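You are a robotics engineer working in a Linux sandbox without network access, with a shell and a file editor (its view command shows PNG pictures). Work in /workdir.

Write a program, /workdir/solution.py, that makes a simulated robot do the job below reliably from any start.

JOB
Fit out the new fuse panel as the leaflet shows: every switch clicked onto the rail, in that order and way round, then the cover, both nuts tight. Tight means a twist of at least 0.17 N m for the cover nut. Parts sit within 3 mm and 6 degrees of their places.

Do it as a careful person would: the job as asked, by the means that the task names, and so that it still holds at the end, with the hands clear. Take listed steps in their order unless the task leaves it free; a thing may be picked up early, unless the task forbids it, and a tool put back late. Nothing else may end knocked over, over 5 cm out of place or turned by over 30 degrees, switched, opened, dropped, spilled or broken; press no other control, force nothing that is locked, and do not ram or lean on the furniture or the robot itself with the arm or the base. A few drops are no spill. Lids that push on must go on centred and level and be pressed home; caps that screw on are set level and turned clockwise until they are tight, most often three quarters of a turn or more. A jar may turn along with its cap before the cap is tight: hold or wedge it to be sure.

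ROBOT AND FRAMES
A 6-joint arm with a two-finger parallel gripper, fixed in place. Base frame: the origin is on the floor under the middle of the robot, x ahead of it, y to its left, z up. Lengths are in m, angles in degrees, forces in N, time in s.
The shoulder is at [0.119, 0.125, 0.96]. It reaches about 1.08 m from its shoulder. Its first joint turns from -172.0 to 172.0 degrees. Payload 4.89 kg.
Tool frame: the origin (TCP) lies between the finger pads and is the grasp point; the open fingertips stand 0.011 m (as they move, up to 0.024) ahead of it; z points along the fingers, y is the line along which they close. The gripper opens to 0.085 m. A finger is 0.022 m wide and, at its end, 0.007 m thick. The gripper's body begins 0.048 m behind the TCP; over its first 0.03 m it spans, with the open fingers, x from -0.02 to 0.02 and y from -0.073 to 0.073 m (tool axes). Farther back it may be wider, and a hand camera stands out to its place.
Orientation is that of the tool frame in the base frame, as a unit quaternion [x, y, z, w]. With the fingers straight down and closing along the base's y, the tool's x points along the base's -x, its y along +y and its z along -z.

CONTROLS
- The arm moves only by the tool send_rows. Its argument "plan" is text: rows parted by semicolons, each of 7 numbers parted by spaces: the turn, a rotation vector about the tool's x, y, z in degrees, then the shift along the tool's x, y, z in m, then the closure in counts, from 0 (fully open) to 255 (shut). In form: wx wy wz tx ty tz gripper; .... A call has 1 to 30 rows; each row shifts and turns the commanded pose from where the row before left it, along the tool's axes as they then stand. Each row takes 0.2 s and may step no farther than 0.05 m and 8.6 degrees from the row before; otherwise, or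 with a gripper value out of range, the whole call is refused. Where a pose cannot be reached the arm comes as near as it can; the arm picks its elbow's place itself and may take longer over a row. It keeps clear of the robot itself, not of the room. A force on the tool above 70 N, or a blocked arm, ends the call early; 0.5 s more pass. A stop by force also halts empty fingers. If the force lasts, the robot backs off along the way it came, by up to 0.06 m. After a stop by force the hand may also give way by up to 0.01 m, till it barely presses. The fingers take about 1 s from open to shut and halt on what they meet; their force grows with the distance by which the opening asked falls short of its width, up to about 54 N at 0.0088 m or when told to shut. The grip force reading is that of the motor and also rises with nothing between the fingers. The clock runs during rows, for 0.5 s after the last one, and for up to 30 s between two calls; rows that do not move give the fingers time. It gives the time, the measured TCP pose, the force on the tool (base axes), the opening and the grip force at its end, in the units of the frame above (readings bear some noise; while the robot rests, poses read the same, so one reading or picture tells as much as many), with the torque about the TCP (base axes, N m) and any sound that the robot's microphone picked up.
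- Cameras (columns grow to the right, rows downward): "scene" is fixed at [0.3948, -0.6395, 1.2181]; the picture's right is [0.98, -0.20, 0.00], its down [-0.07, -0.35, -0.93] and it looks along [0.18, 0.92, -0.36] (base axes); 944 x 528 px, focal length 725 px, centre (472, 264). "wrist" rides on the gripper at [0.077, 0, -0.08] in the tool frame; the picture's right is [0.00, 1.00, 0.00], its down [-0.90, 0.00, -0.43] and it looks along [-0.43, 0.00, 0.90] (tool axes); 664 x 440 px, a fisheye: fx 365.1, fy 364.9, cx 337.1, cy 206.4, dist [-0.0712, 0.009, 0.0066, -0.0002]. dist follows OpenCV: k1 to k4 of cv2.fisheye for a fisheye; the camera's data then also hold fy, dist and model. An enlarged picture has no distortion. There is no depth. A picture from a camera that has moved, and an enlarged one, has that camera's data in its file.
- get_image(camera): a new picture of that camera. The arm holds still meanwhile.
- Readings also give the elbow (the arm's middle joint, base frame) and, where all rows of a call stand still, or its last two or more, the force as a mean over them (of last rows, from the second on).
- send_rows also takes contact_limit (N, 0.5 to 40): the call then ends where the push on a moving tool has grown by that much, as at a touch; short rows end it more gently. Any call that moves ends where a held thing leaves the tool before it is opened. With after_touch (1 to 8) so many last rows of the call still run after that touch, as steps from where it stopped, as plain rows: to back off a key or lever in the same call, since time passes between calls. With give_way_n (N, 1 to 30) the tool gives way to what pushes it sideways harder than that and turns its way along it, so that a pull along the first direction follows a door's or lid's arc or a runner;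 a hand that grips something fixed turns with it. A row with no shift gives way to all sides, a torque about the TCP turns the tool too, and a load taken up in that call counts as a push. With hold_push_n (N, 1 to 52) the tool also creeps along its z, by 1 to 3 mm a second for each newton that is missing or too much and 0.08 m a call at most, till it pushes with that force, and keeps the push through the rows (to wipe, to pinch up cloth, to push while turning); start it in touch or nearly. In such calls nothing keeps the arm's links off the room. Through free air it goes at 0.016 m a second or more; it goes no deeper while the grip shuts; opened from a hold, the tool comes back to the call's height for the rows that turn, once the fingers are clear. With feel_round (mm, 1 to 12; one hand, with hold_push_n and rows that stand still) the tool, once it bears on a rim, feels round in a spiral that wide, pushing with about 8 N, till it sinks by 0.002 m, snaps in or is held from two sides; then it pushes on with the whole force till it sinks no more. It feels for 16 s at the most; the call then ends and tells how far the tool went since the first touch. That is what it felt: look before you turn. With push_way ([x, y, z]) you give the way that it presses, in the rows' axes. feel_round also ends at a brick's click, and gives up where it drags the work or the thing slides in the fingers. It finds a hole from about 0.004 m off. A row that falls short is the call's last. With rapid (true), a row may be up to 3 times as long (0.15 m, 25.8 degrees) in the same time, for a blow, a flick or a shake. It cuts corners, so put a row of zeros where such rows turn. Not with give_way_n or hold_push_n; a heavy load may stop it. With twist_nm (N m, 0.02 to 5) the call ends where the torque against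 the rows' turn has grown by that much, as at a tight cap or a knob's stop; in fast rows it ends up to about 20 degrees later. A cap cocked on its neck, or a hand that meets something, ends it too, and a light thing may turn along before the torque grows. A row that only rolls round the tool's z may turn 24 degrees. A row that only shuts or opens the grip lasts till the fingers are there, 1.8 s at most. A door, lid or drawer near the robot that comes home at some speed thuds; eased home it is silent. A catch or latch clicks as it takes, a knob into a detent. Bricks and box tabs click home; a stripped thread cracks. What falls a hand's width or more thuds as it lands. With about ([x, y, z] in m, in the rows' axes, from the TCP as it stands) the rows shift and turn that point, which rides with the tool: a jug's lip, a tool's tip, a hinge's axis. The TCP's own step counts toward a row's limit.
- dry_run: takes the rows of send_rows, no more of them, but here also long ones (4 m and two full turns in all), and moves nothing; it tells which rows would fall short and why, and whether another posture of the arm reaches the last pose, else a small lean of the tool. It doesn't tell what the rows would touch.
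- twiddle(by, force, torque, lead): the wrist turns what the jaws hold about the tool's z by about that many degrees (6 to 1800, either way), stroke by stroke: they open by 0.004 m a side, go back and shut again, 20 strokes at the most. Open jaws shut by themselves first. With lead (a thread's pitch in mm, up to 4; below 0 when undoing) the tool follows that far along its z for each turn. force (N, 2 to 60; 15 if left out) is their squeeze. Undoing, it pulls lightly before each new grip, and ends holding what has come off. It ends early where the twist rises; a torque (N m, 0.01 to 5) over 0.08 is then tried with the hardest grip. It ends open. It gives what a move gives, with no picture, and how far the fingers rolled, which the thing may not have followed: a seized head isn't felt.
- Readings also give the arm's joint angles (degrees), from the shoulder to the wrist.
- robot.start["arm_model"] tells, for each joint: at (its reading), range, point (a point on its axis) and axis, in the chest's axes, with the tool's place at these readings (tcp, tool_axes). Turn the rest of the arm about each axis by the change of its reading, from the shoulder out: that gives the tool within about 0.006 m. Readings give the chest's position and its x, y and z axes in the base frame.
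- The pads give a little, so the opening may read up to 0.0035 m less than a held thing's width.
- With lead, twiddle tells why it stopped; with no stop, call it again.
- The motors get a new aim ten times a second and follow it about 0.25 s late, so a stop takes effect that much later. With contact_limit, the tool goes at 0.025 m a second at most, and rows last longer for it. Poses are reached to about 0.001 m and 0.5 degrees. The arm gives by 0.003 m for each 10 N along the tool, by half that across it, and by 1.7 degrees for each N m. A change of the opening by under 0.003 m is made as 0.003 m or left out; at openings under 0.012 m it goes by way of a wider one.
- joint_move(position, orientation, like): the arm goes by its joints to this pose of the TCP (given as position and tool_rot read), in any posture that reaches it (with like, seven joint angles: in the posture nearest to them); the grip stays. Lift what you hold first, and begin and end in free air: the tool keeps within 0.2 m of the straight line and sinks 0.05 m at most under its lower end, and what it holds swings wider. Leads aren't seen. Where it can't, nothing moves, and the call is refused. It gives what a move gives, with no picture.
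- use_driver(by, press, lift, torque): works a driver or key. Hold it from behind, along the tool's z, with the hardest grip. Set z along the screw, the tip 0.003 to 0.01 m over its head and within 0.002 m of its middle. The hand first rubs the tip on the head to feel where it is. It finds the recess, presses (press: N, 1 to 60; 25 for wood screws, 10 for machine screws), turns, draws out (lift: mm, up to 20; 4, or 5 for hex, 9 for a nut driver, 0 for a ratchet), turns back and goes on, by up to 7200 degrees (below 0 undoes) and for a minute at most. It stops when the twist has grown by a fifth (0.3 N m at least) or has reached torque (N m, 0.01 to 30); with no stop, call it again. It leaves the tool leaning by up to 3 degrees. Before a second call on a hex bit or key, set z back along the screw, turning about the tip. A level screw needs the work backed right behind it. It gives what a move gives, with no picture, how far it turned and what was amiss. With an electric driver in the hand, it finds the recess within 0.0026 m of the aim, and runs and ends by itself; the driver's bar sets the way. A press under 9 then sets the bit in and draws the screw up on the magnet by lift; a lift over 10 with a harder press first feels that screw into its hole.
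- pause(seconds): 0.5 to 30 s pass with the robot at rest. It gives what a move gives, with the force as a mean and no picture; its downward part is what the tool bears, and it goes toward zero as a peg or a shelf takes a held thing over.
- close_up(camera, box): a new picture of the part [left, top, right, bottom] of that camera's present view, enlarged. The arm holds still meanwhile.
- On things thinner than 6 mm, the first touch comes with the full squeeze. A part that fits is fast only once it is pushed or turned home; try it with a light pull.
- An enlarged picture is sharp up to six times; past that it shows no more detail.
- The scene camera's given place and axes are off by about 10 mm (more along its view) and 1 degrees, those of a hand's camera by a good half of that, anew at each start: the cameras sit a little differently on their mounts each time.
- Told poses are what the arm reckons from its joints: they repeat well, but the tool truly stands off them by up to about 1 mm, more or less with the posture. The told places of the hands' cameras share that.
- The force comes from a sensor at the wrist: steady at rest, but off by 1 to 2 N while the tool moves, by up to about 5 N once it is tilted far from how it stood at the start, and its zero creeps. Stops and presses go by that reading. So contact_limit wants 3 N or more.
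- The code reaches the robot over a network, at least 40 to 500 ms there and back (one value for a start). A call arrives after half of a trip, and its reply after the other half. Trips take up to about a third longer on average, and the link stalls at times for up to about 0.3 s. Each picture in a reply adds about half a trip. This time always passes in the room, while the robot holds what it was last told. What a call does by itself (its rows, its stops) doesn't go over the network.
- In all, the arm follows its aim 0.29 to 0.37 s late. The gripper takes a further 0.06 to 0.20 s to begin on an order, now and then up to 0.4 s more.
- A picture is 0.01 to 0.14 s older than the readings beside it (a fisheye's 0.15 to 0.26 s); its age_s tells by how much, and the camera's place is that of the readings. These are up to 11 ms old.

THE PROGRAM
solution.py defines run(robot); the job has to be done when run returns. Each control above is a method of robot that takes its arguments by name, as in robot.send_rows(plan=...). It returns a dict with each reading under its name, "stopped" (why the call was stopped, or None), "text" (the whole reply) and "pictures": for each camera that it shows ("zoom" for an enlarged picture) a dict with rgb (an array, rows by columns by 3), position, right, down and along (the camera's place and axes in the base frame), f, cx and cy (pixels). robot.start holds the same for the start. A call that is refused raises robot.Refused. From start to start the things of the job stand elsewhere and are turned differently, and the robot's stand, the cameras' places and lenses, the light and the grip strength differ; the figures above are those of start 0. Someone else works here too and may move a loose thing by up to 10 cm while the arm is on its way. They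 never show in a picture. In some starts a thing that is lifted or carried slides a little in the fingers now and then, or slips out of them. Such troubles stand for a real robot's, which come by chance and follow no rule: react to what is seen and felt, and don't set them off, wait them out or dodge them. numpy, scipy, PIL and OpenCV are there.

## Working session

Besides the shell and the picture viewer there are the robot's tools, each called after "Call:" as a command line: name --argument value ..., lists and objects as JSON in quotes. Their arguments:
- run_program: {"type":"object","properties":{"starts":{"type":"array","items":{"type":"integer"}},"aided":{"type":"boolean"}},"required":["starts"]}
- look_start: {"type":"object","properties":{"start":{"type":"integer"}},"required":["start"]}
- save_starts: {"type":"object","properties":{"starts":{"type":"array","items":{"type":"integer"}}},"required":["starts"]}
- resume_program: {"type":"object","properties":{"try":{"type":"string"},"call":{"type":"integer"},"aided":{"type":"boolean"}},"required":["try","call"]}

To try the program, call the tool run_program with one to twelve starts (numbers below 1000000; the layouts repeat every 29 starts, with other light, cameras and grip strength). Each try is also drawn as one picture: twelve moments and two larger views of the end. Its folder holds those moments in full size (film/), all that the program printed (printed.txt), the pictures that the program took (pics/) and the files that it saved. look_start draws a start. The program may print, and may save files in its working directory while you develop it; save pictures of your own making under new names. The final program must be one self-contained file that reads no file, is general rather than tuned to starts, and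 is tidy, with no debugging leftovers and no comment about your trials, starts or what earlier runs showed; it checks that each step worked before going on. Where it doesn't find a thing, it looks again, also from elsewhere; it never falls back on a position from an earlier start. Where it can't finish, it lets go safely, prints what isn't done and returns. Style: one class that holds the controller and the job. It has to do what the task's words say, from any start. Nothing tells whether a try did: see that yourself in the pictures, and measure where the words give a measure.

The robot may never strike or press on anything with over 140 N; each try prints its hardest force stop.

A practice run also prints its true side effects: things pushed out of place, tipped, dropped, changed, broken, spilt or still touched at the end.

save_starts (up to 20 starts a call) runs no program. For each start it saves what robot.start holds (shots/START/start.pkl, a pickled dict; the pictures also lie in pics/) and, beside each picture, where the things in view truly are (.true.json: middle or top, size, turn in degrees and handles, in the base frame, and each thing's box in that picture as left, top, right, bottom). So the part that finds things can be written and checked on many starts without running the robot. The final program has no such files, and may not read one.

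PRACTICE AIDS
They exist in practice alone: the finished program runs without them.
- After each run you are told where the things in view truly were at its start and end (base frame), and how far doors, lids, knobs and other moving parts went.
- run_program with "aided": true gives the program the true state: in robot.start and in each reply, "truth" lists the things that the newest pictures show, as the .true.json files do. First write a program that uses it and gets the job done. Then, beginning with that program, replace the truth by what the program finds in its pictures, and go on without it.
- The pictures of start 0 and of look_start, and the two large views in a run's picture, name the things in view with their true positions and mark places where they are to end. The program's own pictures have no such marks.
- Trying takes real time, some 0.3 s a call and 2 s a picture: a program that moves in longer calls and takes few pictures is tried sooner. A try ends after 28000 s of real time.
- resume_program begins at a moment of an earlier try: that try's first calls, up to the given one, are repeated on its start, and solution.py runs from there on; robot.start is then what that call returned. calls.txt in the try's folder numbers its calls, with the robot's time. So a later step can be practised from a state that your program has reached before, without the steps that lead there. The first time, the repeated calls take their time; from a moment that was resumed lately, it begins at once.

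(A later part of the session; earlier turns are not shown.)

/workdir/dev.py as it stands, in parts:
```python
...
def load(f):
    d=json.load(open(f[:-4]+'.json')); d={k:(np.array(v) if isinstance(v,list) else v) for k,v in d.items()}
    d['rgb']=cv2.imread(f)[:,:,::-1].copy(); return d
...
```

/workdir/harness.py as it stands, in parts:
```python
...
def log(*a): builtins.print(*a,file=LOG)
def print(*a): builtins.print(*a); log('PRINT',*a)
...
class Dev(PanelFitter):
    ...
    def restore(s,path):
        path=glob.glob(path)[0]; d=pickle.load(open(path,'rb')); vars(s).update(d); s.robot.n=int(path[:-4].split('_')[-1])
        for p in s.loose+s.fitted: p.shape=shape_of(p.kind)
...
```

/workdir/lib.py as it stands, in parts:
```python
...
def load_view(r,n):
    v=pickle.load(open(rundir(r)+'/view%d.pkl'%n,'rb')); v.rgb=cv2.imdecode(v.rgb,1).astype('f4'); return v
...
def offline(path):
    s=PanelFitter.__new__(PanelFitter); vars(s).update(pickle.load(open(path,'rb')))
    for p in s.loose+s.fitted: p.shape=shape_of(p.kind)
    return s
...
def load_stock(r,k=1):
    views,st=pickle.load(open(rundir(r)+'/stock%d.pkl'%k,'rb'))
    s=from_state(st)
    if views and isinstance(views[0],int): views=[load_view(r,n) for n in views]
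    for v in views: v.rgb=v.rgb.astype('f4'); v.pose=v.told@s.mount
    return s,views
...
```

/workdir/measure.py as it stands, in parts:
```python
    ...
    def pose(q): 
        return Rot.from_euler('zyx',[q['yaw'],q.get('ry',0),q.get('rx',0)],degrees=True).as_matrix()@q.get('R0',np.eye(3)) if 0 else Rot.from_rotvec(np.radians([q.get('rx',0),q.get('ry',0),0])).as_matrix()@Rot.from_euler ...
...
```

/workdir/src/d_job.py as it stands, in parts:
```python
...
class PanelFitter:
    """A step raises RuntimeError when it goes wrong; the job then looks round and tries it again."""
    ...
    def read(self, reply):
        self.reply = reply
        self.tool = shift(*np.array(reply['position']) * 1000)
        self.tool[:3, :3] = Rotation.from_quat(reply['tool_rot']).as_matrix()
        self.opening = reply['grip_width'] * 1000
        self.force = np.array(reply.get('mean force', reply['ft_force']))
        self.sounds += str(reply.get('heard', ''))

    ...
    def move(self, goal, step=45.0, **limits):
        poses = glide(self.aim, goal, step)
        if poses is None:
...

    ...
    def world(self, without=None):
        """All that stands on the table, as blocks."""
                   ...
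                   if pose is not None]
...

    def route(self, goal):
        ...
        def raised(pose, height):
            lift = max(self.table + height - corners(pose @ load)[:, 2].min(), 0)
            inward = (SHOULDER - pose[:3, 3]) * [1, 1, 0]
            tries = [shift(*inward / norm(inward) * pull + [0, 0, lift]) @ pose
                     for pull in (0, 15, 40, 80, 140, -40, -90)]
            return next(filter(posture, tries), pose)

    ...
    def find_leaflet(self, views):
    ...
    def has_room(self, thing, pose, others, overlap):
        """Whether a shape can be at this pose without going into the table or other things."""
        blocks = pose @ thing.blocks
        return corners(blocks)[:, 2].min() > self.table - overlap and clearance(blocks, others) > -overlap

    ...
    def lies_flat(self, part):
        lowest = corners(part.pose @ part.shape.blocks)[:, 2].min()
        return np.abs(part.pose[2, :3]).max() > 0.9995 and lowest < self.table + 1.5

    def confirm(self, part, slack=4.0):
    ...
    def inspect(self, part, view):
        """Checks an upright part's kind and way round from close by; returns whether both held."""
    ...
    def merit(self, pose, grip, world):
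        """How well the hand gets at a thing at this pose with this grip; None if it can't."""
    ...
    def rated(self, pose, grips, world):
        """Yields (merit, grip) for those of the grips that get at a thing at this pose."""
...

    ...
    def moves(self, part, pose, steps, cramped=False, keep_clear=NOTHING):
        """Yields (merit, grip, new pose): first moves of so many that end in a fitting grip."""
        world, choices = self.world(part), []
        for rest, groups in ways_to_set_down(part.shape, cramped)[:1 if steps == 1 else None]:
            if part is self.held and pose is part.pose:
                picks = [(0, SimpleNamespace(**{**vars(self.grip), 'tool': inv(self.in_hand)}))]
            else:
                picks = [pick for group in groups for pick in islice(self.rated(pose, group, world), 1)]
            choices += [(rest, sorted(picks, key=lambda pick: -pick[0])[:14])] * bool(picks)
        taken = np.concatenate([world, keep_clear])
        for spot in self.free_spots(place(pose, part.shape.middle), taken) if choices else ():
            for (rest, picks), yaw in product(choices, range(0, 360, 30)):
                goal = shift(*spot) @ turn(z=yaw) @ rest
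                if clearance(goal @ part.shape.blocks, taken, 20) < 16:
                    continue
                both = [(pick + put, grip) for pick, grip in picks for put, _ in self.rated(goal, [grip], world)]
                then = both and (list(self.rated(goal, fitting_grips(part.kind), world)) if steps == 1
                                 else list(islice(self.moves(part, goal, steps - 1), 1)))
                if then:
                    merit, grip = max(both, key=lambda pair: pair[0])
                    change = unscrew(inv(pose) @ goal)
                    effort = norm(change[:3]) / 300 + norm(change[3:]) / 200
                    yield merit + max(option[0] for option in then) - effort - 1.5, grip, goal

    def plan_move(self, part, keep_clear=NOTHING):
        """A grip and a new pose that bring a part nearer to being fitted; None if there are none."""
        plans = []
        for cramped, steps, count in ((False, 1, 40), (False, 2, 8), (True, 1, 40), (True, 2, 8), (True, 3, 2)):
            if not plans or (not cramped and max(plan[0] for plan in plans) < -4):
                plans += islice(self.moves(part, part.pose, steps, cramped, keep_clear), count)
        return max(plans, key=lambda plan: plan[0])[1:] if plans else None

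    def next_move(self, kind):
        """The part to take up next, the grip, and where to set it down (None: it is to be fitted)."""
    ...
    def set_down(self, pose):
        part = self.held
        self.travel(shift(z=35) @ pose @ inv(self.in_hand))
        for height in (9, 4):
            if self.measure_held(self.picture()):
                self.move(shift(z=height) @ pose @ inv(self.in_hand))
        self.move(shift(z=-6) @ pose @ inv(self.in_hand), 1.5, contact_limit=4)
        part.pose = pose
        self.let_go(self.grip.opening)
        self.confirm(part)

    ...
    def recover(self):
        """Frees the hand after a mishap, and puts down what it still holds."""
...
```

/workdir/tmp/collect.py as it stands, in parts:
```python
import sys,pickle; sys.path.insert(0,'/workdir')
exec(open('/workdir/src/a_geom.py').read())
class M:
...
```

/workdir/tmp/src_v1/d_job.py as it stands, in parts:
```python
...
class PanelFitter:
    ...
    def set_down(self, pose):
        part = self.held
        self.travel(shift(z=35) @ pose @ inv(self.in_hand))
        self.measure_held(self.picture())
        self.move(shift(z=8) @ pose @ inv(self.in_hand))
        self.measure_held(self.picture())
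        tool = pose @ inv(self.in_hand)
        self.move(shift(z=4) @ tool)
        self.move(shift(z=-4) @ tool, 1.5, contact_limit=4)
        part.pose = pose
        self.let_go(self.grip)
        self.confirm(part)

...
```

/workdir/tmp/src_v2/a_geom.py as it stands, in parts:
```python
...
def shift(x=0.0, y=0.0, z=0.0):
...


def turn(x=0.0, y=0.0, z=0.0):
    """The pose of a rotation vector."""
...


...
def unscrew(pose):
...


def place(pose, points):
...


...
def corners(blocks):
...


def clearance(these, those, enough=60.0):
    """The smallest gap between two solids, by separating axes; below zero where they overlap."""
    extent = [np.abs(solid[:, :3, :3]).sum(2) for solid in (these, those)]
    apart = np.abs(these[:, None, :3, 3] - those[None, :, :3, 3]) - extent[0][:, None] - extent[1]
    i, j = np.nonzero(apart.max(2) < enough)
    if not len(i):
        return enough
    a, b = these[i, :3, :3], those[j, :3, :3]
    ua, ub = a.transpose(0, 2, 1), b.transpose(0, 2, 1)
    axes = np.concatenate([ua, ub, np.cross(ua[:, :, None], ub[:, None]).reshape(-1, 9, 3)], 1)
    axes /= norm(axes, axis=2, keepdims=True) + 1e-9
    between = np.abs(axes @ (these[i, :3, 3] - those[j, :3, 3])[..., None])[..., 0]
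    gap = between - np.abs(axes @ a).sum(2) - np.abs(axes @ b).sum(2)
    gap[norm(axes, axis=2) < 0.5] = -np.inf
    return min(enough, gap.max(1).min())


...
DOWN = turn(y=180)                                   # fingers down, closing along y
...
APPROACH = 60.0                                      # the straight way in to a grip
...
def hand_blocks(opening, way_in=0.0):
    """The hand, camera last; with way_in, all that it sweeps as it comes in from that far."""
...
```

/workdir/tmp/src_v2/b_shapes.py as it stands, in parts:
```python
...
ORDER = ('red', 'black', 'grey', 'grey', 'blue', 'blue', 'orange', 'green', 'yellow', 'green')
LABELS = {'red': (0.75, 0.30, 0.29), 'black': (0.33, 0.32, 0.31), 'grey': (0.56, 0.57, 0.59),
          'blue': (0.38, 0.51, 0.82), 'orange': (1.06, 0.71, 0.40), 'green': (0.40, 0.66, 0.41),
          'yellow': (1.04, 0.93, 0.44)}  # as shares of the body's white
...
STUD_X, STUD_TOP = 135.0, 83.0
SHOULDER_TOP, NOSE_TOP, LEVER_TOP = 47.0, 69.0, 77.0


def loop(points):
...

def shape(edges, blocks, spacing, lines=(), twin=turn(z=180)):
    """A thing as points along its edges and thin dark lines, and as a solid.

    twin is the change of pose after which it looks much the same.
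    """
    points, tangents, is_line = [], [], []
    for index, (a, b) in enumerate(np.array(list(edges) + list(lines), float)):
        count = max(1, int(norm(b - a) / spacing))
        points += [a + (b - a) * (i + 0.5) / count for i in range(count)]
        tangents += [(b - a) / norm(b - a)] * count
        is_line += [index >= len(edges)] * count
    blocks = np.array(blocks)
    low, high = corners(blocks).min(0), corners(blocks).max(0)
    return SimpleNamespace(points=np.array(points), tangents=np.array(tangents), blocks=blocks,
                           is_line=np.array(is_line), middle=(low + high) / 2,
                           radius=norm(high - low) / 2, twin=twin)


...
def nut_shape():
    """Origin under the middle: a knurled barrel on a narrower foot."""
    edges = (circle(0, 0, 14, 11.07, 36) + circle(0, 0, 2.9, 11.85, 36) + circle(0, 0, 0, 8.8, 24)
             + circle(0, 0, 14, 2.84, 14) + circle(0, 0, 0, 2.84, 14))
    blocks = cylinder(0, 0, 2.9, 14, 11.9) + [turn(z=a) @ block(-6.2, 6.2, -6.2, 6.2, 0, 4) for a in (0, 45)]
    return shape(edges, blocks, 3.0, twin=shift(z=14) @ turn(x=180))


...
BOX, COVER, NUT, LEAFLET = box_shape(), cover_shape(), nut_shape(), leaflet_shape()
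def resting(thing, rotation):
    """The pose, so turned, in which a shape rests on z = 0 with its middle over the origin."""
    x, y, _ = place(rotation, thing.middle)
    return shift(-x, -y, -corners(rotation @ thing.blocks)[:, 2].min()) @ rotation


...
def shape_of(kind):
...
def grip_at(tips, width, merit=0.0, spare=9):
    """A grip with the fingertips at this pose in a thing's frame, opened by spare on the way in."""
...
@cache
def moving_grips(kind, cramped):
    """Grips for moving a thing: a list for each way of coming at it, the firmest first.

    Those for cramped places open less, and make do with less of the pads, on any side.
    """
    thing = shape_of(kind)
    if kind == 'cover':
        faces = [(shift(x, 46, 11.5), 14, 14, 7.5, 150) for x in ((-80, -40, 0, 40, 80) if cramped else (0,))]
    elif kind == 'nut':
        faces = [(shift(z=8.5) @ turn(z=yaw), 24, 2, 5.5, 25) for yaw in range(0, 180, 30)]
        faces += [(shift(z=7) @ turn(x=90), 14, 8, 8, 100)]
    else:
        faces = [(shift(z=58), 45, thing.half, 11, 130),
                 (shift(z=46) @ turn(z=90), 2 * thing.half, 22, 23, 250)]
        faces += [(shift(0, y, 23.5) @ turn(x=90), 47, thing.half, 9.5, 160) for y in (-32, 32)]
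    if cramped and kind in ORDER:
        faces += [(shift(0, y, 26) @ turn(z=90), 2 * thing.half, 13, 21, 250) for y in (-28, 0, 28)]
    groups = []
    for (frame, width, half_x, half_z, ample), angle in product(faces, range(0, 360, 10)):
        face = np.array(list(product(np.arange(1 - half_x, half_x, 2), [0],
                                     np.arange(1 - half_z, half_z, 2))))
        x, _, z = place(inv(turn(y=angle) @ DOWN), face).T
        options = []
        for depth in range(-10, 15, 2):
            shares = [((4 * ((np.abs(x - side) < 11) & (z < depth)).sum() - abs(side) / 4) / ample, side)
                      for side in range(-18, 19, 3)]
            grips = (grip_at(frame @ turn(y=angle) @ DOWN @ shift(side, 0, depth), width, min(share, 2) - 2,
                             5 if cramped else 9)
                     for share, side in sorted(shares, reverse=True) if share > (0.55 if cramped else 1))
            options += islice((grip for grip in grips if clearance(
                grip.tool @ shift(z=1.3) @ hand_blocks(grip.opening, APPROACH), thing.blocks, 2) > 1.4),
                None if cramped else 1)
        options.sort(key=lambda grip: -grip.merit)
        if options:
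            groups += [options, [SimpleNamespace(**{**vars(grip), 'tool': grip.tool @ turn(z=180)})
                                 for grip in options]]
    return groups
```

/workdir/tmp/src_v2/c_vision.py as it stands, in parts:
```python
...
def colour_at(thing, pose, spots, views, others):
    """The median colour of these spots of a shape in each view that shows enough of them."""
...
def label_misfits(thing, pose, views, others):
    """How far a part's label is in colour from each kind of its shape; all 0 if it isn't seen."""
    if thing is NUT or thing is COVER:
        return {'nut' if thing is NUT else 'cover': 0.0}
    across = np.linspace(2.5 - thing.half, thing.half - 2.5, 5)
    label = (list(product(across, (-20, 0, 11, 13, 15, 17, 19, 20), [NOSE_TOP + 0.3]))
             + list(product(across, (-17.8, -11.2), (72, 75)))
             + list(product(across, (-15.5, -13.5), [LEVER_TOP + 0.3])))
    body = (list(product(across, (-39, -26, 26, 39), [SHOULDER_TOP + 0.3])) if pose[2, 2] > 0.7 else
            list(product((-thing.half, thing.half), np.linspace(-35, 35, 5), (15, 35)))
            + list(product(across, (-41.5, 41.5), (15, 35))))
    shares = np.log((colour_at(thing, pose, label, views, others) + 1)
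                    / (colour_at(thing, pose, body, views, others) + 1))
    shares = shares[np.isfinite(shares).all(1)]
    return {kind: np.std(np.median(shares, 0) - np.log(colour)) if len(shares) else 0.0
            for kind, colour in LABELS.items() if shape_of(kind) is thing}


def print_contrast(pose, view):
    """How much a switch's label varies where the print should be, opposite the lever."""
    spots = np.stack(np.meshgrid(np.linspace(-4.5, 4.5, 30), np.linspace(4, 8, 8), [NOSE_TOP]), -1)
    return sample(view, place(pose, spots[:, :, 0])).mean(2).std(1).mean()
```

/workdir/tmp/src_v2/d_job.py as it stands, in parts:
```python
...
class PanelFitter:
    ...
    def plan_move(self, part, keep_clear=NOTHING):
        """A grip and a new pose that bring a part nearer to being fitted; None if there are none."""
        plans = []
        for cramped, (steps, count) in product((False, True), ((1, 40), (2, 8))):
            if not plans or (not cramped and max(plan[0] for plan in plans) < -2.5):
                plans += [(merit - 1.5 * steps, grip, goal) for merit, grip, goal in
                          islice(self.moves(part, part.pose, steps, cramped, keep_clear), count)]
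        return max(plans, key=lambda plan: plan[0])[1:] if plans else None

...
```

```bash
cd /workdir && python3 - <<'E'
p='src/d_job.py'; s=open(p).read()
s=s.replace("max(plan[0] for plan in plans) < -4)","max(plan[0] for plan in plans) < -2.5)")
s=s.replace("ways_to_set_down(part.shape, cramped)[:1 if steps == 1 else None]","ways_to_set_down(part.kind, cramped)[-1 if steps == 1 else 0:]")
s=s.replace('''                both = [(pick + put, grip) for pick, grip in picks for put, _ in self.rated(goal, [grip], world)]
''','''                release = shift(z=part.shape.drop) @ goal
                both = [(pick + put, grip) for pick, grip in picks for put, _ in self.rated(release, [grip], world)]
''')
s=s.replace('''        self.move(shift(z=-6) @ pose @ inv(self.in_hand), 1.5, contact_limit=4)
''','''        tool = pose @ inv(self.in_hand)
        room = lowest(tool @ hand_blocks(self.grip.width)) - self.table - 0.6
        self.move(shift(z=-min(room, 6)) @ tool, 1.5, contact_limit=4)
''')
s=s.replace("corners(pose @ load)[:, 2].min()","lowest(pose @ load)")
s=s.replace("corners(blocks)[:, 2].min() > self.table","lowest(blocks) > self.table")
s=s.replace('''        lowest = corners(part.pose @ part.shape.blocks)[:, 2].min()
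        return np.abs(part.pose[2, :3]).max() > 0.9995 and lowest < self.table + 1.5
''','''        on_table = lowest(part.pose @ part.shape.blocks) < self.table + 1.5
        return on_table and np.abs(part.pose[2, :3]).max() > 0.9995
''')
open(p,'w').write(s)
p='src/a_geom.py'; s=open(p).read()
s=s.replace('''def clearance(these''','''def lowest(blocks):
    return (blocks[:, 2, 3] - np.abs(blocks[:, 2, :3]).sum(1)).min()


def clearance(these''')
open(p,'w').write(s)
p='src/b_shapes.py'; s=open(p).read()
s=s.replace('''SHOULDER_TOP, NOSE_TOP, LEVER_TOP = 47.0, 69.0, 77.0
''','''SHOULDER_TOP, NOSE_TOP, LEVER_TOP = 47.0, 69.0, 77.0
UPRIGHT, SIDE, END = np.eye(4), turn(y=90), turn(x=90)       # how a part may rest
''')
s=s.replace('''def shape(edges, blocks, spacing, lines=(), twin=turn(z=180)):
    """A thing as points along its edges and thin dark lines, and as a solid.

    twin is the change of pose after which it looks much the same.
''','''def shape(edges, blocks, spacing, lines=(), twin=turn(z=180), drop=0.0):
    """A thing as points along its edges and thin dark lines, and as a solid.

    twin is the change of pose after which it looks much the same; drop is how far above the
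    table it may be let go.
''')
s=s.replace("radius=norm(high - low) / 2, twin=twin)","radius=norm(high - low) / 2, twin=twin, drop=drop)")
s=s.replace("twin=shift(z=14) @ turn(x=180))","twin=shift(z=14) @ turn(x=180), drop=2.5)")
s=s.replace("return shift(-x, -y, -corners(rotation @ thing.blocks)[:, 2].min()) @ rotation","return shift(-x, -y, -place(rotation, thing.points)[:, 2].min()) @ rotation")
old=s[s.index("@cache\ndef moving_grips"):]
new='''@cache
def moving_grips(kind, cramped):
    """Grips for moving a thing: a list for each way of coming at it, the firmest first.

    Those for cramped places open less, and make do with less of the pads, on any side.
    """
    thing = shape_of(kind)
    if kind == 'cover':
        faces = [(shift(x, 46, 11.5), 14, 14, 7.5, 150) for x in ((-80, -40, 0, 40, 80) if cramped else (0,))]
    elif kind == 'nut':
        faces = [(shift(z=9) @ turn(z=yaw), 24, 2, 6, 20) for yaw in range(0, 180, 30)]
        faces += [(shift(z=7) @ turn(x=90), 14, 8, 8, 100)]
    else:
        faces = [(shift(z=58), 45, thing.half, 11, 130),
                 (shift(z=46) @ turn(z=90), 2 * thing.half, 22, 23, 250)]
        faces += [(shift(0, y, 23.5) @ turn(x=90), 47, thing.half, 9.5, 160) for y in (-32, 32)]
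    if cramped and kind in ORDER:
        faces += [(shift(0, y, 26) @ turn(z=90), 2 * thing.half, 13, 21, 250) for y in (-28, 0, 28)]
    groups = []
    for (frame, width, half_x, half_z, ample), angle in product(faces, range(0, 360, 10)):
        face = np.array(list(product(np.arange(1 - half_x, half_x, 2), [0],
                                     np.arange(1 - half_z, half_z, 2))))
        x, _, z = place(inv(turn(y=angle) @ DOWN), face).T
        options = []
        for depth in range(-10, 15, 2):
            shares = [((4 * ((np.abs(x - side) < 11) & (z < depth)).sum() - abs(side) / 4) / ample, side)
                      for side in range(-18, 19, 3)]
            grips = (grip_at(frame @ turn(y=angle) @ DOWN @ shift(side, 0, depth), width, min(share, 2) - 2,
                             5 if cramped else 9)
                     for share, side in sorted(shares, reverse=True) if share > (0.55 if cramped else 1))
            options += islice((grip for grip in grips if clearance(
                grip.tool @ shift(z=1.3) @ hand_blocks(grip.opening, APPROACH), thing.blocks, 2) > 1.4),
                None if cramped or kind == 'nut' else 1)
        options.sort(key=lambda grip: -grip.merit)
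        if options:
            groups += [options, [SimpleNamespace(**{**vars(grip), 'tool': grip.tool @ turn(z=180)})
                                 for grip in options]]
    return groups


def from_above(pose, grip):
    """Whether this grip on a thing at this pose comes from above and keeps clear of z = 0."""
    tool = pose @ grip.tool
    return tool[2, 2] < -0.5 and lowest(tool @ hand_blocks(grip.width)) > 1.4


@cache
def ways_to_set_down(kind, cramped):
    """The poses in which a thing may rest, upright last, each with the grips that can leave it so."""
    thing = shape_of(kind)
    if kind in ORDER:
        rotations = [SIDE, inv(SIDE)] + [END, inv(END)] * cramped
    else:
        rotations = [SIDE @ turn(z=spin) for spin in range(0, 360, 30)] + [NUT.twin] if kind == 'nut' else []
    rests = [resting(thing, rotation) for rotation in rotations + [UPRIGHT]]
    return [(rest, [[grip for grip in group if from_above(shift(z=thing.drop) @ rest, grip)]
                    for group in moving_grips(kind, cramped)]) for rest in rests]
'''
s=s.replace(old,new)
open(p,'w').write(s)
E
cat > tmp/t5.py <<'E'
exec(open('/workdir/lib.py').read())
for k in ('red','grey','nut','cover'):
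    for c in (False,True):
        t=time.time(); g=ways_to_set_down(k,c); print(k,c,[sum(map(len,x[1])) for x in g],'%.1fs'%(time.time()-t))
for f in ('032_start12/state_recover_1118','032_start17/state_recover_970'):
    s=offline('/workdir/runs/%s.pkl'%f); p=s.loose[0]; s.misses=[]
    if '12' in f: p.pose=shift(z=.9)@p.pose
    for i in range(4):
        t=time.time()
        p,g,goal=s.next_move('nut')
        print('plan',g.width,g.opening,round(g.merit,2),round(s.merit(p.pose,g,s.world(p)),2),'tilt %.0f'%np.degrees(np.arccos(-(p.pose@g.tool)[2,2])),goal is not None and ('-> %.0f'%np.degrees(np.arccos(-(goal@g.tool)[2,2])),(inv(s.box)@goal)[:3,3].round(),goal[2,:3],round(lowest(goal@g.tool@hand_blocks(g.width))-s.table,1)),'%.1fs'%(time.time()-t))
        if goal is None: break
        p.pose=goal
E
python3 tmp/t5.py
```

```text
red False [484, 472, 516] 1.4s
red True [1996, 1919, 5739, 5927, 7329] 4.1s
grey False [84, 99, 434] 1.0s
grey True [549, 570, 5067, 5339, 6611] 3.5s
nut False [1762, 1770, 1740, 1734, 1742, 1758, 1722, 1760, 1754, 1748, 1760, 1764, 1578, 3282] 3.7s
nut True [2536, 2564, 2532, 2500, 2528, 2568, 2500, 2564, 2568, 2536, 2564, 2568, 2532, 4590] 4.8s
cover False [40] 0.3s
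cover True [2047] 2.0s
plan 14 23 0 0.98 tilt 10 ('-> 10', array([375., -30.,  12.]), array([-1.,  0.,  0.]), np.float64(4.0)) 1.0s
plan 24 33 -0.2 0.57 tilt 40 ('-> 50', array([345., -35.,   0.]), array([0., 0., 1.]), np.float64(-0.7)) 0.9s
plan 24 33 0.0 1.0 tilt 0 False 0.0s
plan 24 29 -0.4 0.4 tilt 0 ('-> 0', array([-215.,  105.,   14.]), array([ 0.,  0., -1.]), np.float64(3.0)) 93.0s
plan 24 33 -0.51 -0.01 tilt 60 ('-> 30', array([-243.,   72.,   12.]), array([-0.87, -0.5 ,  0.  ]), np.float64(0.1)) 5.9s
plan 24 33 -0.2 0.44 tilt 50 ('-> 40', array([-285.,   70.,    0.]), array([0., 0., 1.]), np.float64(0.4)) 0.9s
plan 24 33 0.0 1.0 tilt 0 False 0.0s
```

```bash
cd /workdir && cat >> harness.py <<'E'
def resume(robot,path,drops={}):
    d=Dev(robot); d.restore('/workdir/runs/'+path); d.drops=dict(drops); at=d.step; names=[]
    real=Dev.attempt; Dev.attempt=lambda s,name,step:names.append(name) or True
    _p=builtins.print; builtins.print=lambda *a,**k:None
    try: PanelFitter.run(d)
    finally: Dev.attempt=real; builtins.print=_p
    d.skip=tuple(names[:names.index(at)])
    if 'recover' in path:
        d.step=at; d.recover()
    d.run()
E
cat > solution.py <<'E'
exec(open('/workdir/harness.py').read())
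def run(robot):
    resume(robot,'032_start12/state_recover_801.pkl' if 'start12' in os.getcwd() else '032_start17/state_recover_807.pkl')
E
cat > tmp/t3.py <<'E'
exec(open('/workdir/lib.py').read())
for d in sorted(glob.glob('/workdir/runs/03[012]*')):
  r=d.split('/')[-1].replace('start','').lstrip('0'); out=[]
  for k in range(1,4):
    try: s,views=load_stock(r,k)
    except Exception as e: break
    old=s.leaflet; t=time.time()
    try: s.find_leaflet(views); out.append((unscrew(inv(old)@s.leaflet)[[0,1,5]].round().tolist(),round(time.time()-t,1)))
    except RuntimeError as e: out.append(e)
  print(r,out)
E
python3 tmp/t3.py
```

```text
30_10 [([0.0, 0.0, -0.0], 1.0), ([0.0, 0.0, 0.0], 1.2), ([0.0, -0.0, 0.0], 1.1)]
30_11 [([0.0, 0.0, 0.0], 1.0), ([-1.0, 1.0, 0.0], 1.0), ([-1.0, 1.0, 0.0], 1.0)]
30_8 [([-0.0, -0.0, -0.0], 1.1), ([-0.0, 0.0, -0.0], 1.2), ([-0.0, 0.0, -0.0], 1.2)]
31_10 [([0.0, 0.0, 0.0], 1.0), ([0.0, -0.0, 0.0], 1.1), ([0.0, -0.0, 0.0], 1.1)]
31_11 [([-0.0, 0.0, -0.0], 1.0), ([0.0, 0.0, -0.0], 1.1), ([0.0, 0.0, -0.0], 1.1)]
31_8 [([-0.0, -0.0, -0.0], 1.2), ([-0.0, 0.0, -0.0], 1.3), ([-0.0, 0.0, -0.0], 1.2)]
32_12 [([-1.0, -0.0, 0.0], 1.0), ([-0.0, -0.0, -0.0], 1.0), ([0.0, 0.0, 0.0], 1.0)]
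32_14 [([1.0, -0.0, -0.0], 1.1), ([0.0, -0.0, 0.0], 1.1), ([0.0, 0.0, 0.0], 1.1)]
32_15 [([0.0, -0.0, 0.0], 1.1), ([0.0, -0.0, -0.0], 0.9)]
32_16 [([0.0, -0.0, -0.0], 1.2), ([0.0, 0.0, 0.0], 1.2)]
32_17 [([1.0, 0.0, -0.0], 0.9), ([-0.0, 0.0, -0.0], 1.1), ([-0.0, -0.0, -0.0], 1.0)]
32_18 [([-1.0, -0.0, 0.0], 1.2)]
```

Call:
resume_program --try "032_start12" --call 801

```text
start 12: the program ran to its end; ended at 1877 s after 208 calls; force stops 0; side effects: none; picture: runs/033_start12/film.png
truly, at the start (base frame, m): fuse panel cover middle [0.539, 0.313, 0.749], turned -44.0 degrees; main switch middle [0.893, 0.291, 0.758], turned -20.0 degrees; earth trip switch middle [0.24, 0.567, 0.758], turned -90.0 degrees; grey breaker middle [0.48, 0.617, 0.779], turned -56.0 degrees; grey breaker middle [0.99, 0.135, 0.779], turned -48.0 degrees; blue breaker middle [0.765, 0.164, 0.779], turned -51.0 degrees; blue breaker middle [0.585, 0.68, 0.779], turned -65.0 degrees; orange breaker middle [0.703, 0.083, 0.779], turned -78.0 degrees; green breaker middle [0.428, 0.497, 0.779], turned -69.0 degrees; yellow breaker middle [0.369, 0.602, 0.779], turned -35.0 degrees; green breaker middle [0.929, 0.177, 0.779], turned -19.0 degrees; cover nut middle [0.499, 0.562, 0.747], turned 85.0 degrees; cover nut middle [0.792, 0.003, 0.747], turned 126.0 degrees
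truly, at the end (base frame, m): fuse panel cover middle [0.686, 0.404, 0.815], turned -45.0 degrees; main switch middle [0.622, 0.467, 0.796], turned -45.0 degrees; earth trip switch middle [0.647, 0.442, 0.796], turned -45.0 degrees; grey breaker middle [0.667, 0.422, 0.796], turned -45.0 degrees; grey breaker middle [0.679, 0.409, 0.796], turned -45.0 degrees; blue breaker middle [0.692, 0.397, 0.796], turned -45.0 degrees; blue breaker middle [0.705, 0.384, 0.796], turned -45.0 degrees; orange breaker middle [0.718, 0.371, 0.796], turned -45.0 degrees; green breaker middle [0.731, 0.358, 0.796], turned -45.0 degrees; yellow breaker middle [0.744, 0.345, 0.796], turned -45.0 degrees; green breaker middle [0.757, 0.332, 0.796], turned -45.0 degrees; cover nut middle [0.59, 0.499, 0.816], turned -33.0 degrees; cover nut middle [0.781, 0.308, 0.816], turned 155.0 degrees; fuse panel leaflet middle [0.935, 0.555, 0.873], turned -37.0 degrees
The panel is fitted out.
```

Call:
resume_program --try "032_start17" --call 807

```text
start 17: the program ran to its end; ended at 2229 s after 250 calls; force stops 0; side effects: none; picture: runs/034_start17/film.png
truly, at the start (base frame, m): fuse panel cover middle [0.527, 0.325, 0.749], turned -44.0 degrees; main switch middle [0.943, 0.293, 0.758], turned 54.0 degrees; earth trip switch middle [0.31, 0.755, 0.758], turned -42.0 degrees; grey breaker middle [0.396, 0.581, 0.779], turned -19.0 degrees; grey breaker middle [0.804, 0.267, 0.779], turned -44.0 degrees; blue breaker middle [0.658, 0.145, 0.779], turned -46.0 degrees; blue breaker middle [0.548, 0.651, 0.779], turned -49.0 degrees; orange breaker middle [0.759, 0.142, 0.779], turned -23.0 degrees; green breaker middle [0.432, 0.515, 0.779], turned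 -51.0 degrees; yellow breaker middle [0.317, 0.486, 0.779], turned -33.0 degrees; green breaker middle [0.843, 0.152, 0.779], turned -44.0 degrees; cover nut middle [0.832, 0.037, 0.747], turned -135.0 degrees
truly, at the end (base frame, m): fuse panel cover middle [0.651, 0.439, 0.815], turned -45.0 degrees; main switch middle [0.586, 0.503, 0.796], turned -45.0 degrees; earth trip switch middle [0.612, 0.477, 0.796], turned -45.0 degrees; grey breaker middle [0.644, 0.445, 0.796], turned -45.0 degrees; grey breaker middle [0.631, 0.458, 0.796], turned -45.0 degrees; blue breaker middle [0.657, 0.432, 0.796], turned -45.0 degrees; blue breaker middle [0.67, 0.419, 0.796], turned -45.0 degrees; orange breaker middle [0.683, 0.406, 0.796], turned -45.0 degrees; green breaker middle [0.696, 0.393, 0.796], turned -45.0 degrees; yellow breaker middle [0.708, 0.38, 0.796], turned -45.0 degrees; green breaker middle [0.721, 0.368, 0.796], turned -45.0 degrees; cover nut middle [0.746, 0.343, 0.816], turned 158.0 degrees; cover nut middle [0.555, 0.534, 0.816], turned 98.0 degrees; fuse panel leaflet middle [0.864, 0.646, 0.873], turned -57.0 degrees
The panel is fitted out.
```

```bash
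cd /workdir && sed -n '1,/tightening/p' runs/034_start17/log.txt | grep -vE "^CONFIRM|^MEASURE" | cut -c1-170 | sed -n '8,95p'
```

```text
  #831 t1720 2  [ 453.7 -194.   383.8] lag [ 0.1 -0.4 -0.9] [ 0.04 -0.12  0.16] F [-0.4 -0.7  0.3] w84.8    
ABOUT #845 7 [-135.   98.  122.]
STOCK 31.9s mount [ 2.18 -2.62  1.29  0.17 -0.08  0.25] box [651.21 438.07 740.07] missing []
PLAN_MOVE #845 nut
   plan 102.9s width 24 grip [   0.      0.    -12.74    0.      0.   -120.  ] goal [-215.    105.     14.    166.29   68.9     0.  ]
REACH #845 nut
  #846 t1778 2  [-122.   117.9  256.2] lag [ 0.7 -0.4  0.1] [ 0.03 -0.16 -0.13] F [-1.3  0.  -0.1] w29.2    
  #848 t1789 45  [-179.7  101.7   87. ] lag [-0.6  0.3  0.3] [-0.2   0.26  0.15] F [-1.2 -0.1  0.5] w29.2    
      fit nut sup 0.69 n 88 [-0.33 -0.12  0.05  0.   -0.   -0.  ]
GRASP #849 nut
  #850 t1791 3  [-179.9  101.5   58.4] lag [-0.5 -0.  -0.3] [ 0.1  -0.13  0.05] F [-1.3 -0.2  0.2] w29.2    
  #851 t1793 5 {'contact_limit': 6} [-179.7  101.4   26.3] lag [-0.2 -0.2 -0.4] [ 0.1  -0.13  0.05] F [-1.3 -0.4  0.8] w29.2    
      fit nut sup 0.74 n 88 [-0.03  0.14 -0.1  -0.    0.   -0.  ]
  #853 t1795 2  [-179.7  101.4   26.6] lag [-0.2 -0.2 -0.1] [ 0.1  -0.13  0.05] F [-1.2 -0.2  1.1] w23.6    
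  #854 t1797 3 {'contact_limit': 40} [-179.7  101.5   41.1] lag [-0.2 -0.   0.4] [ 0.1  -0.13  0.05] F [-0.9  0.5 -0.2] w23.6    
  #855 t1798 3  [-179.7  101.5   66.8] lag [-0.3 -0.1  0.1] [ 0.1  -0.13  0.05] F [-1.4 -0.2 -0.3] w23.6    
SET_DOWN #855
  #856 t1802 16  [-215.6  105.3   61.6] lag [-0.6  0.2 -0. ] [-0.16  0.02  0.04] F [-1.3  0.   0.3] w23.6    
      fit nut sup 0.70 n 86 [ 0.2  -0.2  -0.19 -0.14 -0.04  0.  ]
      fit nut sup 0.71 n 86 [-0.11 -0.87 -1.09 -0.04 -0.04  0.  ]
   slide [ 0.02  0.3  -0.3   0.26 -0.12  0.05] True
  #858 t1805 3  [-215.4  104.7   35.5] lag [-0.3 -0.   0.1] [ 0.08 -0.07  0.04] F [-1.4 -0.2  0.2] w23.6    
      fit nut sup 0.66 n 86 [-0.08  0.01 -0.19 -0.06  0.03  0.  ]
      fit nut sup 0.67 n 86 [-0.68 -1.06 -1.67  0.61 -0.03 -0.  ]
   slide [ 0.07  0.22 -0.48  0.27 -0.19  0.06] True
  #860 t1807 3  [-214.7  105.5   30.4] lag [0.3 0.7 0.2] [ 0.05 -0.13  0.04] F [-1.5 -0.1  0. ] w23.6    
  #861 t1808 4 {'contact_limit': 4} [-214.8  105.4   26.6] lag [0.2 0.6 2.2] [ 0.05 -0.13  0.04] F [-1.5 -0.5  3. ] w23.6    
LET_GO #861 29
  #862 t1810 2  [-214.9  105.5   24.8] lag [0.1 0.7 0.4] [ 0.05 -0.13  0.04] F [-1.8 -0.3  1. ] w28.4    
  #863 t1812 6  [-214.7  104.6   84.6] lag [0.2 0.1 0.2] [ 0.16 -0.1   0.1 ] F [-1.6 -0.6  0.1] w28.4    
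      fit nut sup 0.73 n 88 [ 0.99  0.01 -0.    0.   -0.   -0.  ]
PLAN_MOVE #864 nut
   plan 7.2s width 24 grip [-12.41  -7.16  -9.67 -15.69  58.57  27.18] goal [-243.24   71.81   11.8  -111.15  -46.05  119.28]
REACH #864 nut
  #865 t1821 2  [-214.7  104.6   84.5] lag [0.2 0.1 0.1] [ 0.05 -0.13  0.04] F [-1.7 -0.5 -0. ] w32.4    
  #867 t1831 38  [-278.1   88.4   53.6] lag [ 0.2 -0.2 -0. ] [0.05 0.17 0.09] F [ 1.8 -0.2 -0.4] w32.4    
      fit nut sup 0.69 n 88 [ 0.18  0.52  0.05  0.   -0.   -0.  ]
GRASP #868 nut
  #869 t1833 3  [-254.7   94.5   39.7] lag [-0.3 -0.   0.1] [0.05 0.17 0.09] F [ 1.6 -0.2 -0.5] w32.4    
  #870 t1835 5 {'contact_limit': 6} [-227.5  101.7   23.6] lag [ 0.1 -0.  -0. ] [0.1  0.09 0.1 ] F [ 2.  -0.4 -0.2] w32.4    
      fit nut sup 0.76 n 88 [-0.14 -0.33  0.03  0.   -0.    0.  ]
  #872 t1837 2  [-227.4  101.9   23.5] lag [ 0.3  0.1 -0.1] [-0.03  0.12  0.03] F [ 1.6 -0.6  0. ] w23.6    
  #873 t1839 3 {'contact_limit': 40} [-227.5  101.4   37.3] lag [ 0.2 -0.4 -0.3] [0.05 0.17 0.09] F [ 1.4 -0.4 -1.6] w23.6    
  #874 t1840 3  [-227.5  101.6   63.6] lag [ 0.1 -0.1 -0. ] [0.05 0.17 0.09] F [ 2.1 -0.7 -0.8] w23.6    
SET_DOWN #874
  #875 t1846 22  [-234.6   74.6   60.4] lag [-0.6  0.3 -0.1] [ 0.03 -0.28  0.26] F [-2.5 -0.4  0.2] w23.6    
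      fit nut sup 0.60 n 84 [ 0.41  0.11 -0.    0.13 -0.19 -0.03]
      fit nut sup 0.65 n 82 [ 0.52  0.29 -0.76  2.27 -4.11  0.15]
   slide [ 2.19 -0.06 -0.28 -0.2  -4.57  0.02] True
  #877 t1848 3  [-235.8   73.9   35.7] lag [ 0.1  0.2 -0.1] [ 0.09 -0.09 -0.05] F [-2.  -0.6  0.4] w23.6    
      fit nut sup 0.67 n 80 [-0.39 -0.17  0.2   0.08 -0.19  0.04]
      fit nut sup 0.66 n 82 [-0.34 -0.12  0.37  0.08 -0.29  0.15]
   slide [ 1.89 -0.03 -0.56 -0.25 -4.77  0.02] True
  #879 t1850 3  [-236.    73.9   30.3] lag [-0.2  0.1 -0.1] [-0.01  0.09 -0.03] F [-2.2 -0.5  1.3] w23.6    
  #880 t1852 3 {'contact_limit': 4} [-235.9   73.9   27.6] lag [-0.1  0.1  0.8] [-0.06  0.19 -0.02] F [-2.6 -1.1  2.7] w23.6    
LET_GO #880 33
  #881 t1853 2  [-235.9   73.7   26.6] lag [-0.1 -0.1 -0.2] [-0.06  0.19 -0.02] F [-2.8 -0.7  2. ] w33.6    
  #882 t1855 6  [-211.3   80.4   81.3] lag [-0.2  0.2  0.2] [-0.06  0.19 -0.02] F [-2.  -1.   0.2] w33.6    
      fit nut sup 0.61 n 88 [ 1.48 -2.49  0.39  0.54  0.31  0.  ]
PLAN_MOVE #883 nut
   plan 1.0s width 24 grip [-12.1   -6.99  25.66 -36.44 136.    13.26] goal [-285.     70.      0.      0.      0.    165.01]
REACH #883 nut
  #884 t1858 2  [-211.3   80.4   81.2] lag [-0.2  0.2  0.1] [-0.06  0.19 -0.02] F [-2.1 -0.8 -0.2] w33.6    
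  #885 t1863 19  [-313.6   56.4   64.1] lag [ 0.2 -0.3 -0.2] [-0.1   0.06  0.03] F [ 1.5 -0.6 -0.1] w33.6    
      fit nut sup 0.76 n 81 [-0.09  0.16 -0.65  0.06  0.03  0.  ]
GRASP #886 nut
  #887 t1865 3  [-292.1   62.3   46.2] lag [ 0.2  0.3 -0.1] [-0.1   0.06  0.09] F [ 1.4 -0.4 -0.1] w33.6    
  #888 t1867 4 {'contact_limit': 6} [-268.    68.1   25.4] lag [ 0.5 -0.  -0.3] [-0.1   0.06  0.09] F [ 1.1 -0.6 -0.2] w33.6    
      fit nut sup 0.73 n 66 [ 0.03 -0.06  0.29 -0.26 -0.15  0.  ]
  #890 t1869 2  [-268.2   68.1   25.6] lag [ 0.4 -0.  -0.1] [-0.1   0.06  0.09] F [ 1.  -0.8  0. ] w23.6    
  #891 t1871 3 {'contact_limit': 40} [-268.    68.1   40. ] lag [ 0.6 -0.1  0.3] [-0.1   0.06  0.09] F [ 1.3 -0.5 -1. ] w23.6    
  #892 t1872 3  [-268.5   68.6   66. ] lag [0.1 0.4 0.3] [-0.1   0.06  0.09] F [ 1.6 -0.5 -0.8] w23.6    
SET_DOWN #892
  #893 t1878 22  [-272.    73.7   59.9] lag [-0.4  0.1 -0.1] [-0.04  0.05 -0.11] F [-2.6 -0.6  0.4] w23.6    
      fit nut sup 0.87 n 66 [ 0.   -0.02  0.09  0.08 -0.11  0.01]
      fit nut sup 0.64 n 64 [ 1.56  0.83 -0.89 -1.66  2.94  0.05]
   slide [-0.29 -0.03 -0.68  0.2  -0.04 -0.07] True
  #895 t1880 3  [-271.8   73.9   33.4] lag [-0.1  0.3 -0.5] [-0.18  0.12 -0.06] F [-2.5 -0.7  0.5] w23.6    
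      fit nut sup 0.87 n 66 [-0.    0.01  0.11 -0.01 -0.02 -0.01]
      fit nut sup 0.87 n 66 [-0.11 -0.05  0.13 -0.03 -0.01 -0.02]
   slide [-0.35 -0.01 -0.76  0.22 -0.06 -0.07] True
  #897 t1882 3  [-271.9   73.7   28.4] lag [-0.2  0.2 -0.4] [-0.08  0.19 -0.11] F [-3.  -0.7  0.8] w23.6    
  #898 t1883 2 {'contact_limit': 4} [-271.9   73.7   26.4] lag [-0.2  0.2  0.5] [-0.08  0.19 -0.11] F [-2.8 -1.1  0.9] w23.6    
LET_GO #898 33
  #899 t1885 2  [-271.9   73.9   26.5] lag [-0.2  0.3  0.6] [-0.08  0.19 -0.11] F [-2.9 -1.   1.2] w33.6    
  #900 t1887 5  [-234.4   83.5   71.8] lag [ 0.1 -0.3 -0.1] [-0.17  0.14 -0.08] F [-3.  -1.3  1. ] w33.6    
      fit nut sup 0.74 n 81 [ 0.05  0.09 -0.02 -0.   -0.    0.  ]
REACH #901 nut
```

```bash
cd /workdir && cat > tmp/t_lab.py <<'E'
exec(open('/workdir/lib.py').read())
import collections,os
def shares(thing,pose,views,others):
    across = np.linspace(2.5 - thing.half, thing.half - 2.5, 5)
    label = (list(product(across, (-20, 0, 11, 13, 15, 17, 19, 20), [NOSE_TOP + 0.3]))
             + list(product(across, (-17.8, -11.2), (72, 75)))
             + list(product(across, (-15.5, -13.5), [LEVER_TOP + 0.3])))
    body = list(product(across, (-39, -26, 26, 39), [SHOULDER_TOP + 0.3]))
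    return np.log((colour_at(thing, pose, label, views, others) + 1)/(colour_at(thing, pose, body, views, others) + 1))[0]
D=collections.defaultdict(list)
for f in sorted(glob.glob('/workdir/runs/*/inspect.pkl')):
    F=open(f,'rb'); r=f.split('/')[-2].replace('start','').lstrip('0')
    while True:
        try: d=pickle.load(F)
        except EOFError: break
        if d['kind'] in ORDER:
            v=load_view(r,d['n']); x=shares(shape_of(d['kind']),d['pose'],[v],d['others'])
            if np.isfinite(x).all(): D[d['kind']].append(x)
new={k:np.median(v,0) for k,v in D.items()}
for name,L in (('old',{k:np.log(c) for k,c in LABELS.items()}),('new',new)):
    print(name)
    for k,v in D.items():
        v=np.array(v); m={j:np.std(v-L[j],axis=1) for j in L if shape_of(j) is shape_of(k)}
        other=np.min([m[j] for j in m if j!=k],0)
        print('  %-7s'%k,len(v),np.exp(L[k]),'own max %.3f'%m[k].max(),'margin min %.3f'%(other-m[k]).min())
E
python3 tmp/t_lab.py
```

```text
old
  red     18 [0.75 0.3  0.29] own max 0.137 margin min 0.299
  black   13 [0.33 0.32 0.31] own max 0.040 margin min 0.409
  grey    35 [0.56 0.57 0.59] own max 0.012 margin min 0.225
  blue    24 [0.38 0.51 0.82] own max 0.141 margin min 0.207
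  orange  10 [1.06 0.71 0.4 ] own max 0.185 margin min 0.071
  green   22 [0.4  0.66 0.41] own max 0.053 margin min 0.130
  yellow  12 [1.04 0.93 0.44] own max 0.129 margin min 0.048
new
  red     18 [0.96 0.35 0.35] own max 0.103 margin min 0.285
  black   13 [0.41 0.41 0.41] own max 0.017 margin min 0.451
  grey    35 [0.55 0.57 0.59] own max 0.014 margin min 0.231
  blue    24 [0.35 0.5  0.86] own max 0.100 margin min 0.146
  orange  10 [1.12 0.64 0.35] own max 0.111 margin min 0.107
  green   22 [0.4  0.68 0.42] own max 0.060 margin min 0.123
  yellow  12 [1.11 0.98 0.4 ] own max 0.117 margin min 0.112
```

```bash
cd /workdir && cat >> tmp/t_lab.py <<'E'
for vs in ((.8,1,1.2),(.7,.85,1,1.15,1.3)):
    L=new; print(vs)
    for k,v in D.items():
        v=np.array(v); m={j:np.min([np.std(v-s*L[j],axis=1) for s in vs],0) for j in L if shape_of(j) is shape_of(k)}
        other=np.min([m[j] for j in m if j!=k],0)
        print('  %-7s'%k,'own max %.3f'%m[k].max(),'margin min %.3f'%(other-m[k]).min())
E
python3 tmp/t_lab.py | tail -16
```

```text
(0.8, 1, 1.2)
  red     own max 0.047 margin min 0.377
  black   own max 0.016 margin min 0.357
  grey    own max 0.009 margin min 0.188
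  blue    own max 0.036 margin min 0.213
  orange  own max 0.044 margin min 0.128
  green   own max 0.024 margin min 0.170
  yellow  own max 0.042 margin min 0.117
(0.7, 0.85, 1, 1.15, 1.3)
  red     own max 0.035 margin min 0.356
  black   own max 0.015 margin min 0.310
  grey    own max 0.007 margin min 0.167
  blue    own max 0.035 margin min 0.221
  orange  own max 0.046 margin min 0.136
  green   own max 0.019 margin min 0.170
  yellow  own max 0.034 margin min 0.122
```

```bash
cd /workdir && python3 - <<'E'
p='src/b_shapes.py'; s=open(p).read()
old=s[s.index("LABELS = "):s.index("WIDE = ")]
s=s.replace(old,'''LABELS = {'red': (0.96, 0.35, 0.35), 'black': (0.41, 0.41, 0.41), 'grey': (0.55, 0.57, 0.59),
          'blue': (0.35, 0.50, 0.86), 'orange': (1.12, 0.64, 0.35), 'green': (0.40, 0.68, 0.42),
          'yellow': (1.11, 0.98, 0.40)}  # as shares of the body's white
''')
open(p,'w').write(s)
p='src/c_vision.py'; s=open(p).read()
old=s[s.index("    return {kind: np.std(np.median"):s.index("def print_contrast")]
s=s.replace(old,'''    vividness = np.array([[0.7], [0.85], [1], [1.15], [1.3]])         # cameras differ in it
    return {kind: (np.median(shares, 0) - vividness * np.log(colour)).std(1).min() if len(shares) else 0.0
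            for kind, colour in LABELS.items() if shape_of(kind) is thing}


''')
open(p,'w').write(s)
E
cat > solution.py <<'E'
exec(open('/workdir/harness.py').read())
def run(robot):
    Dev(robot).run()
E
python3 -c "exec(open('/workdir/lib.py').read())"
```

```text
(no output)
```

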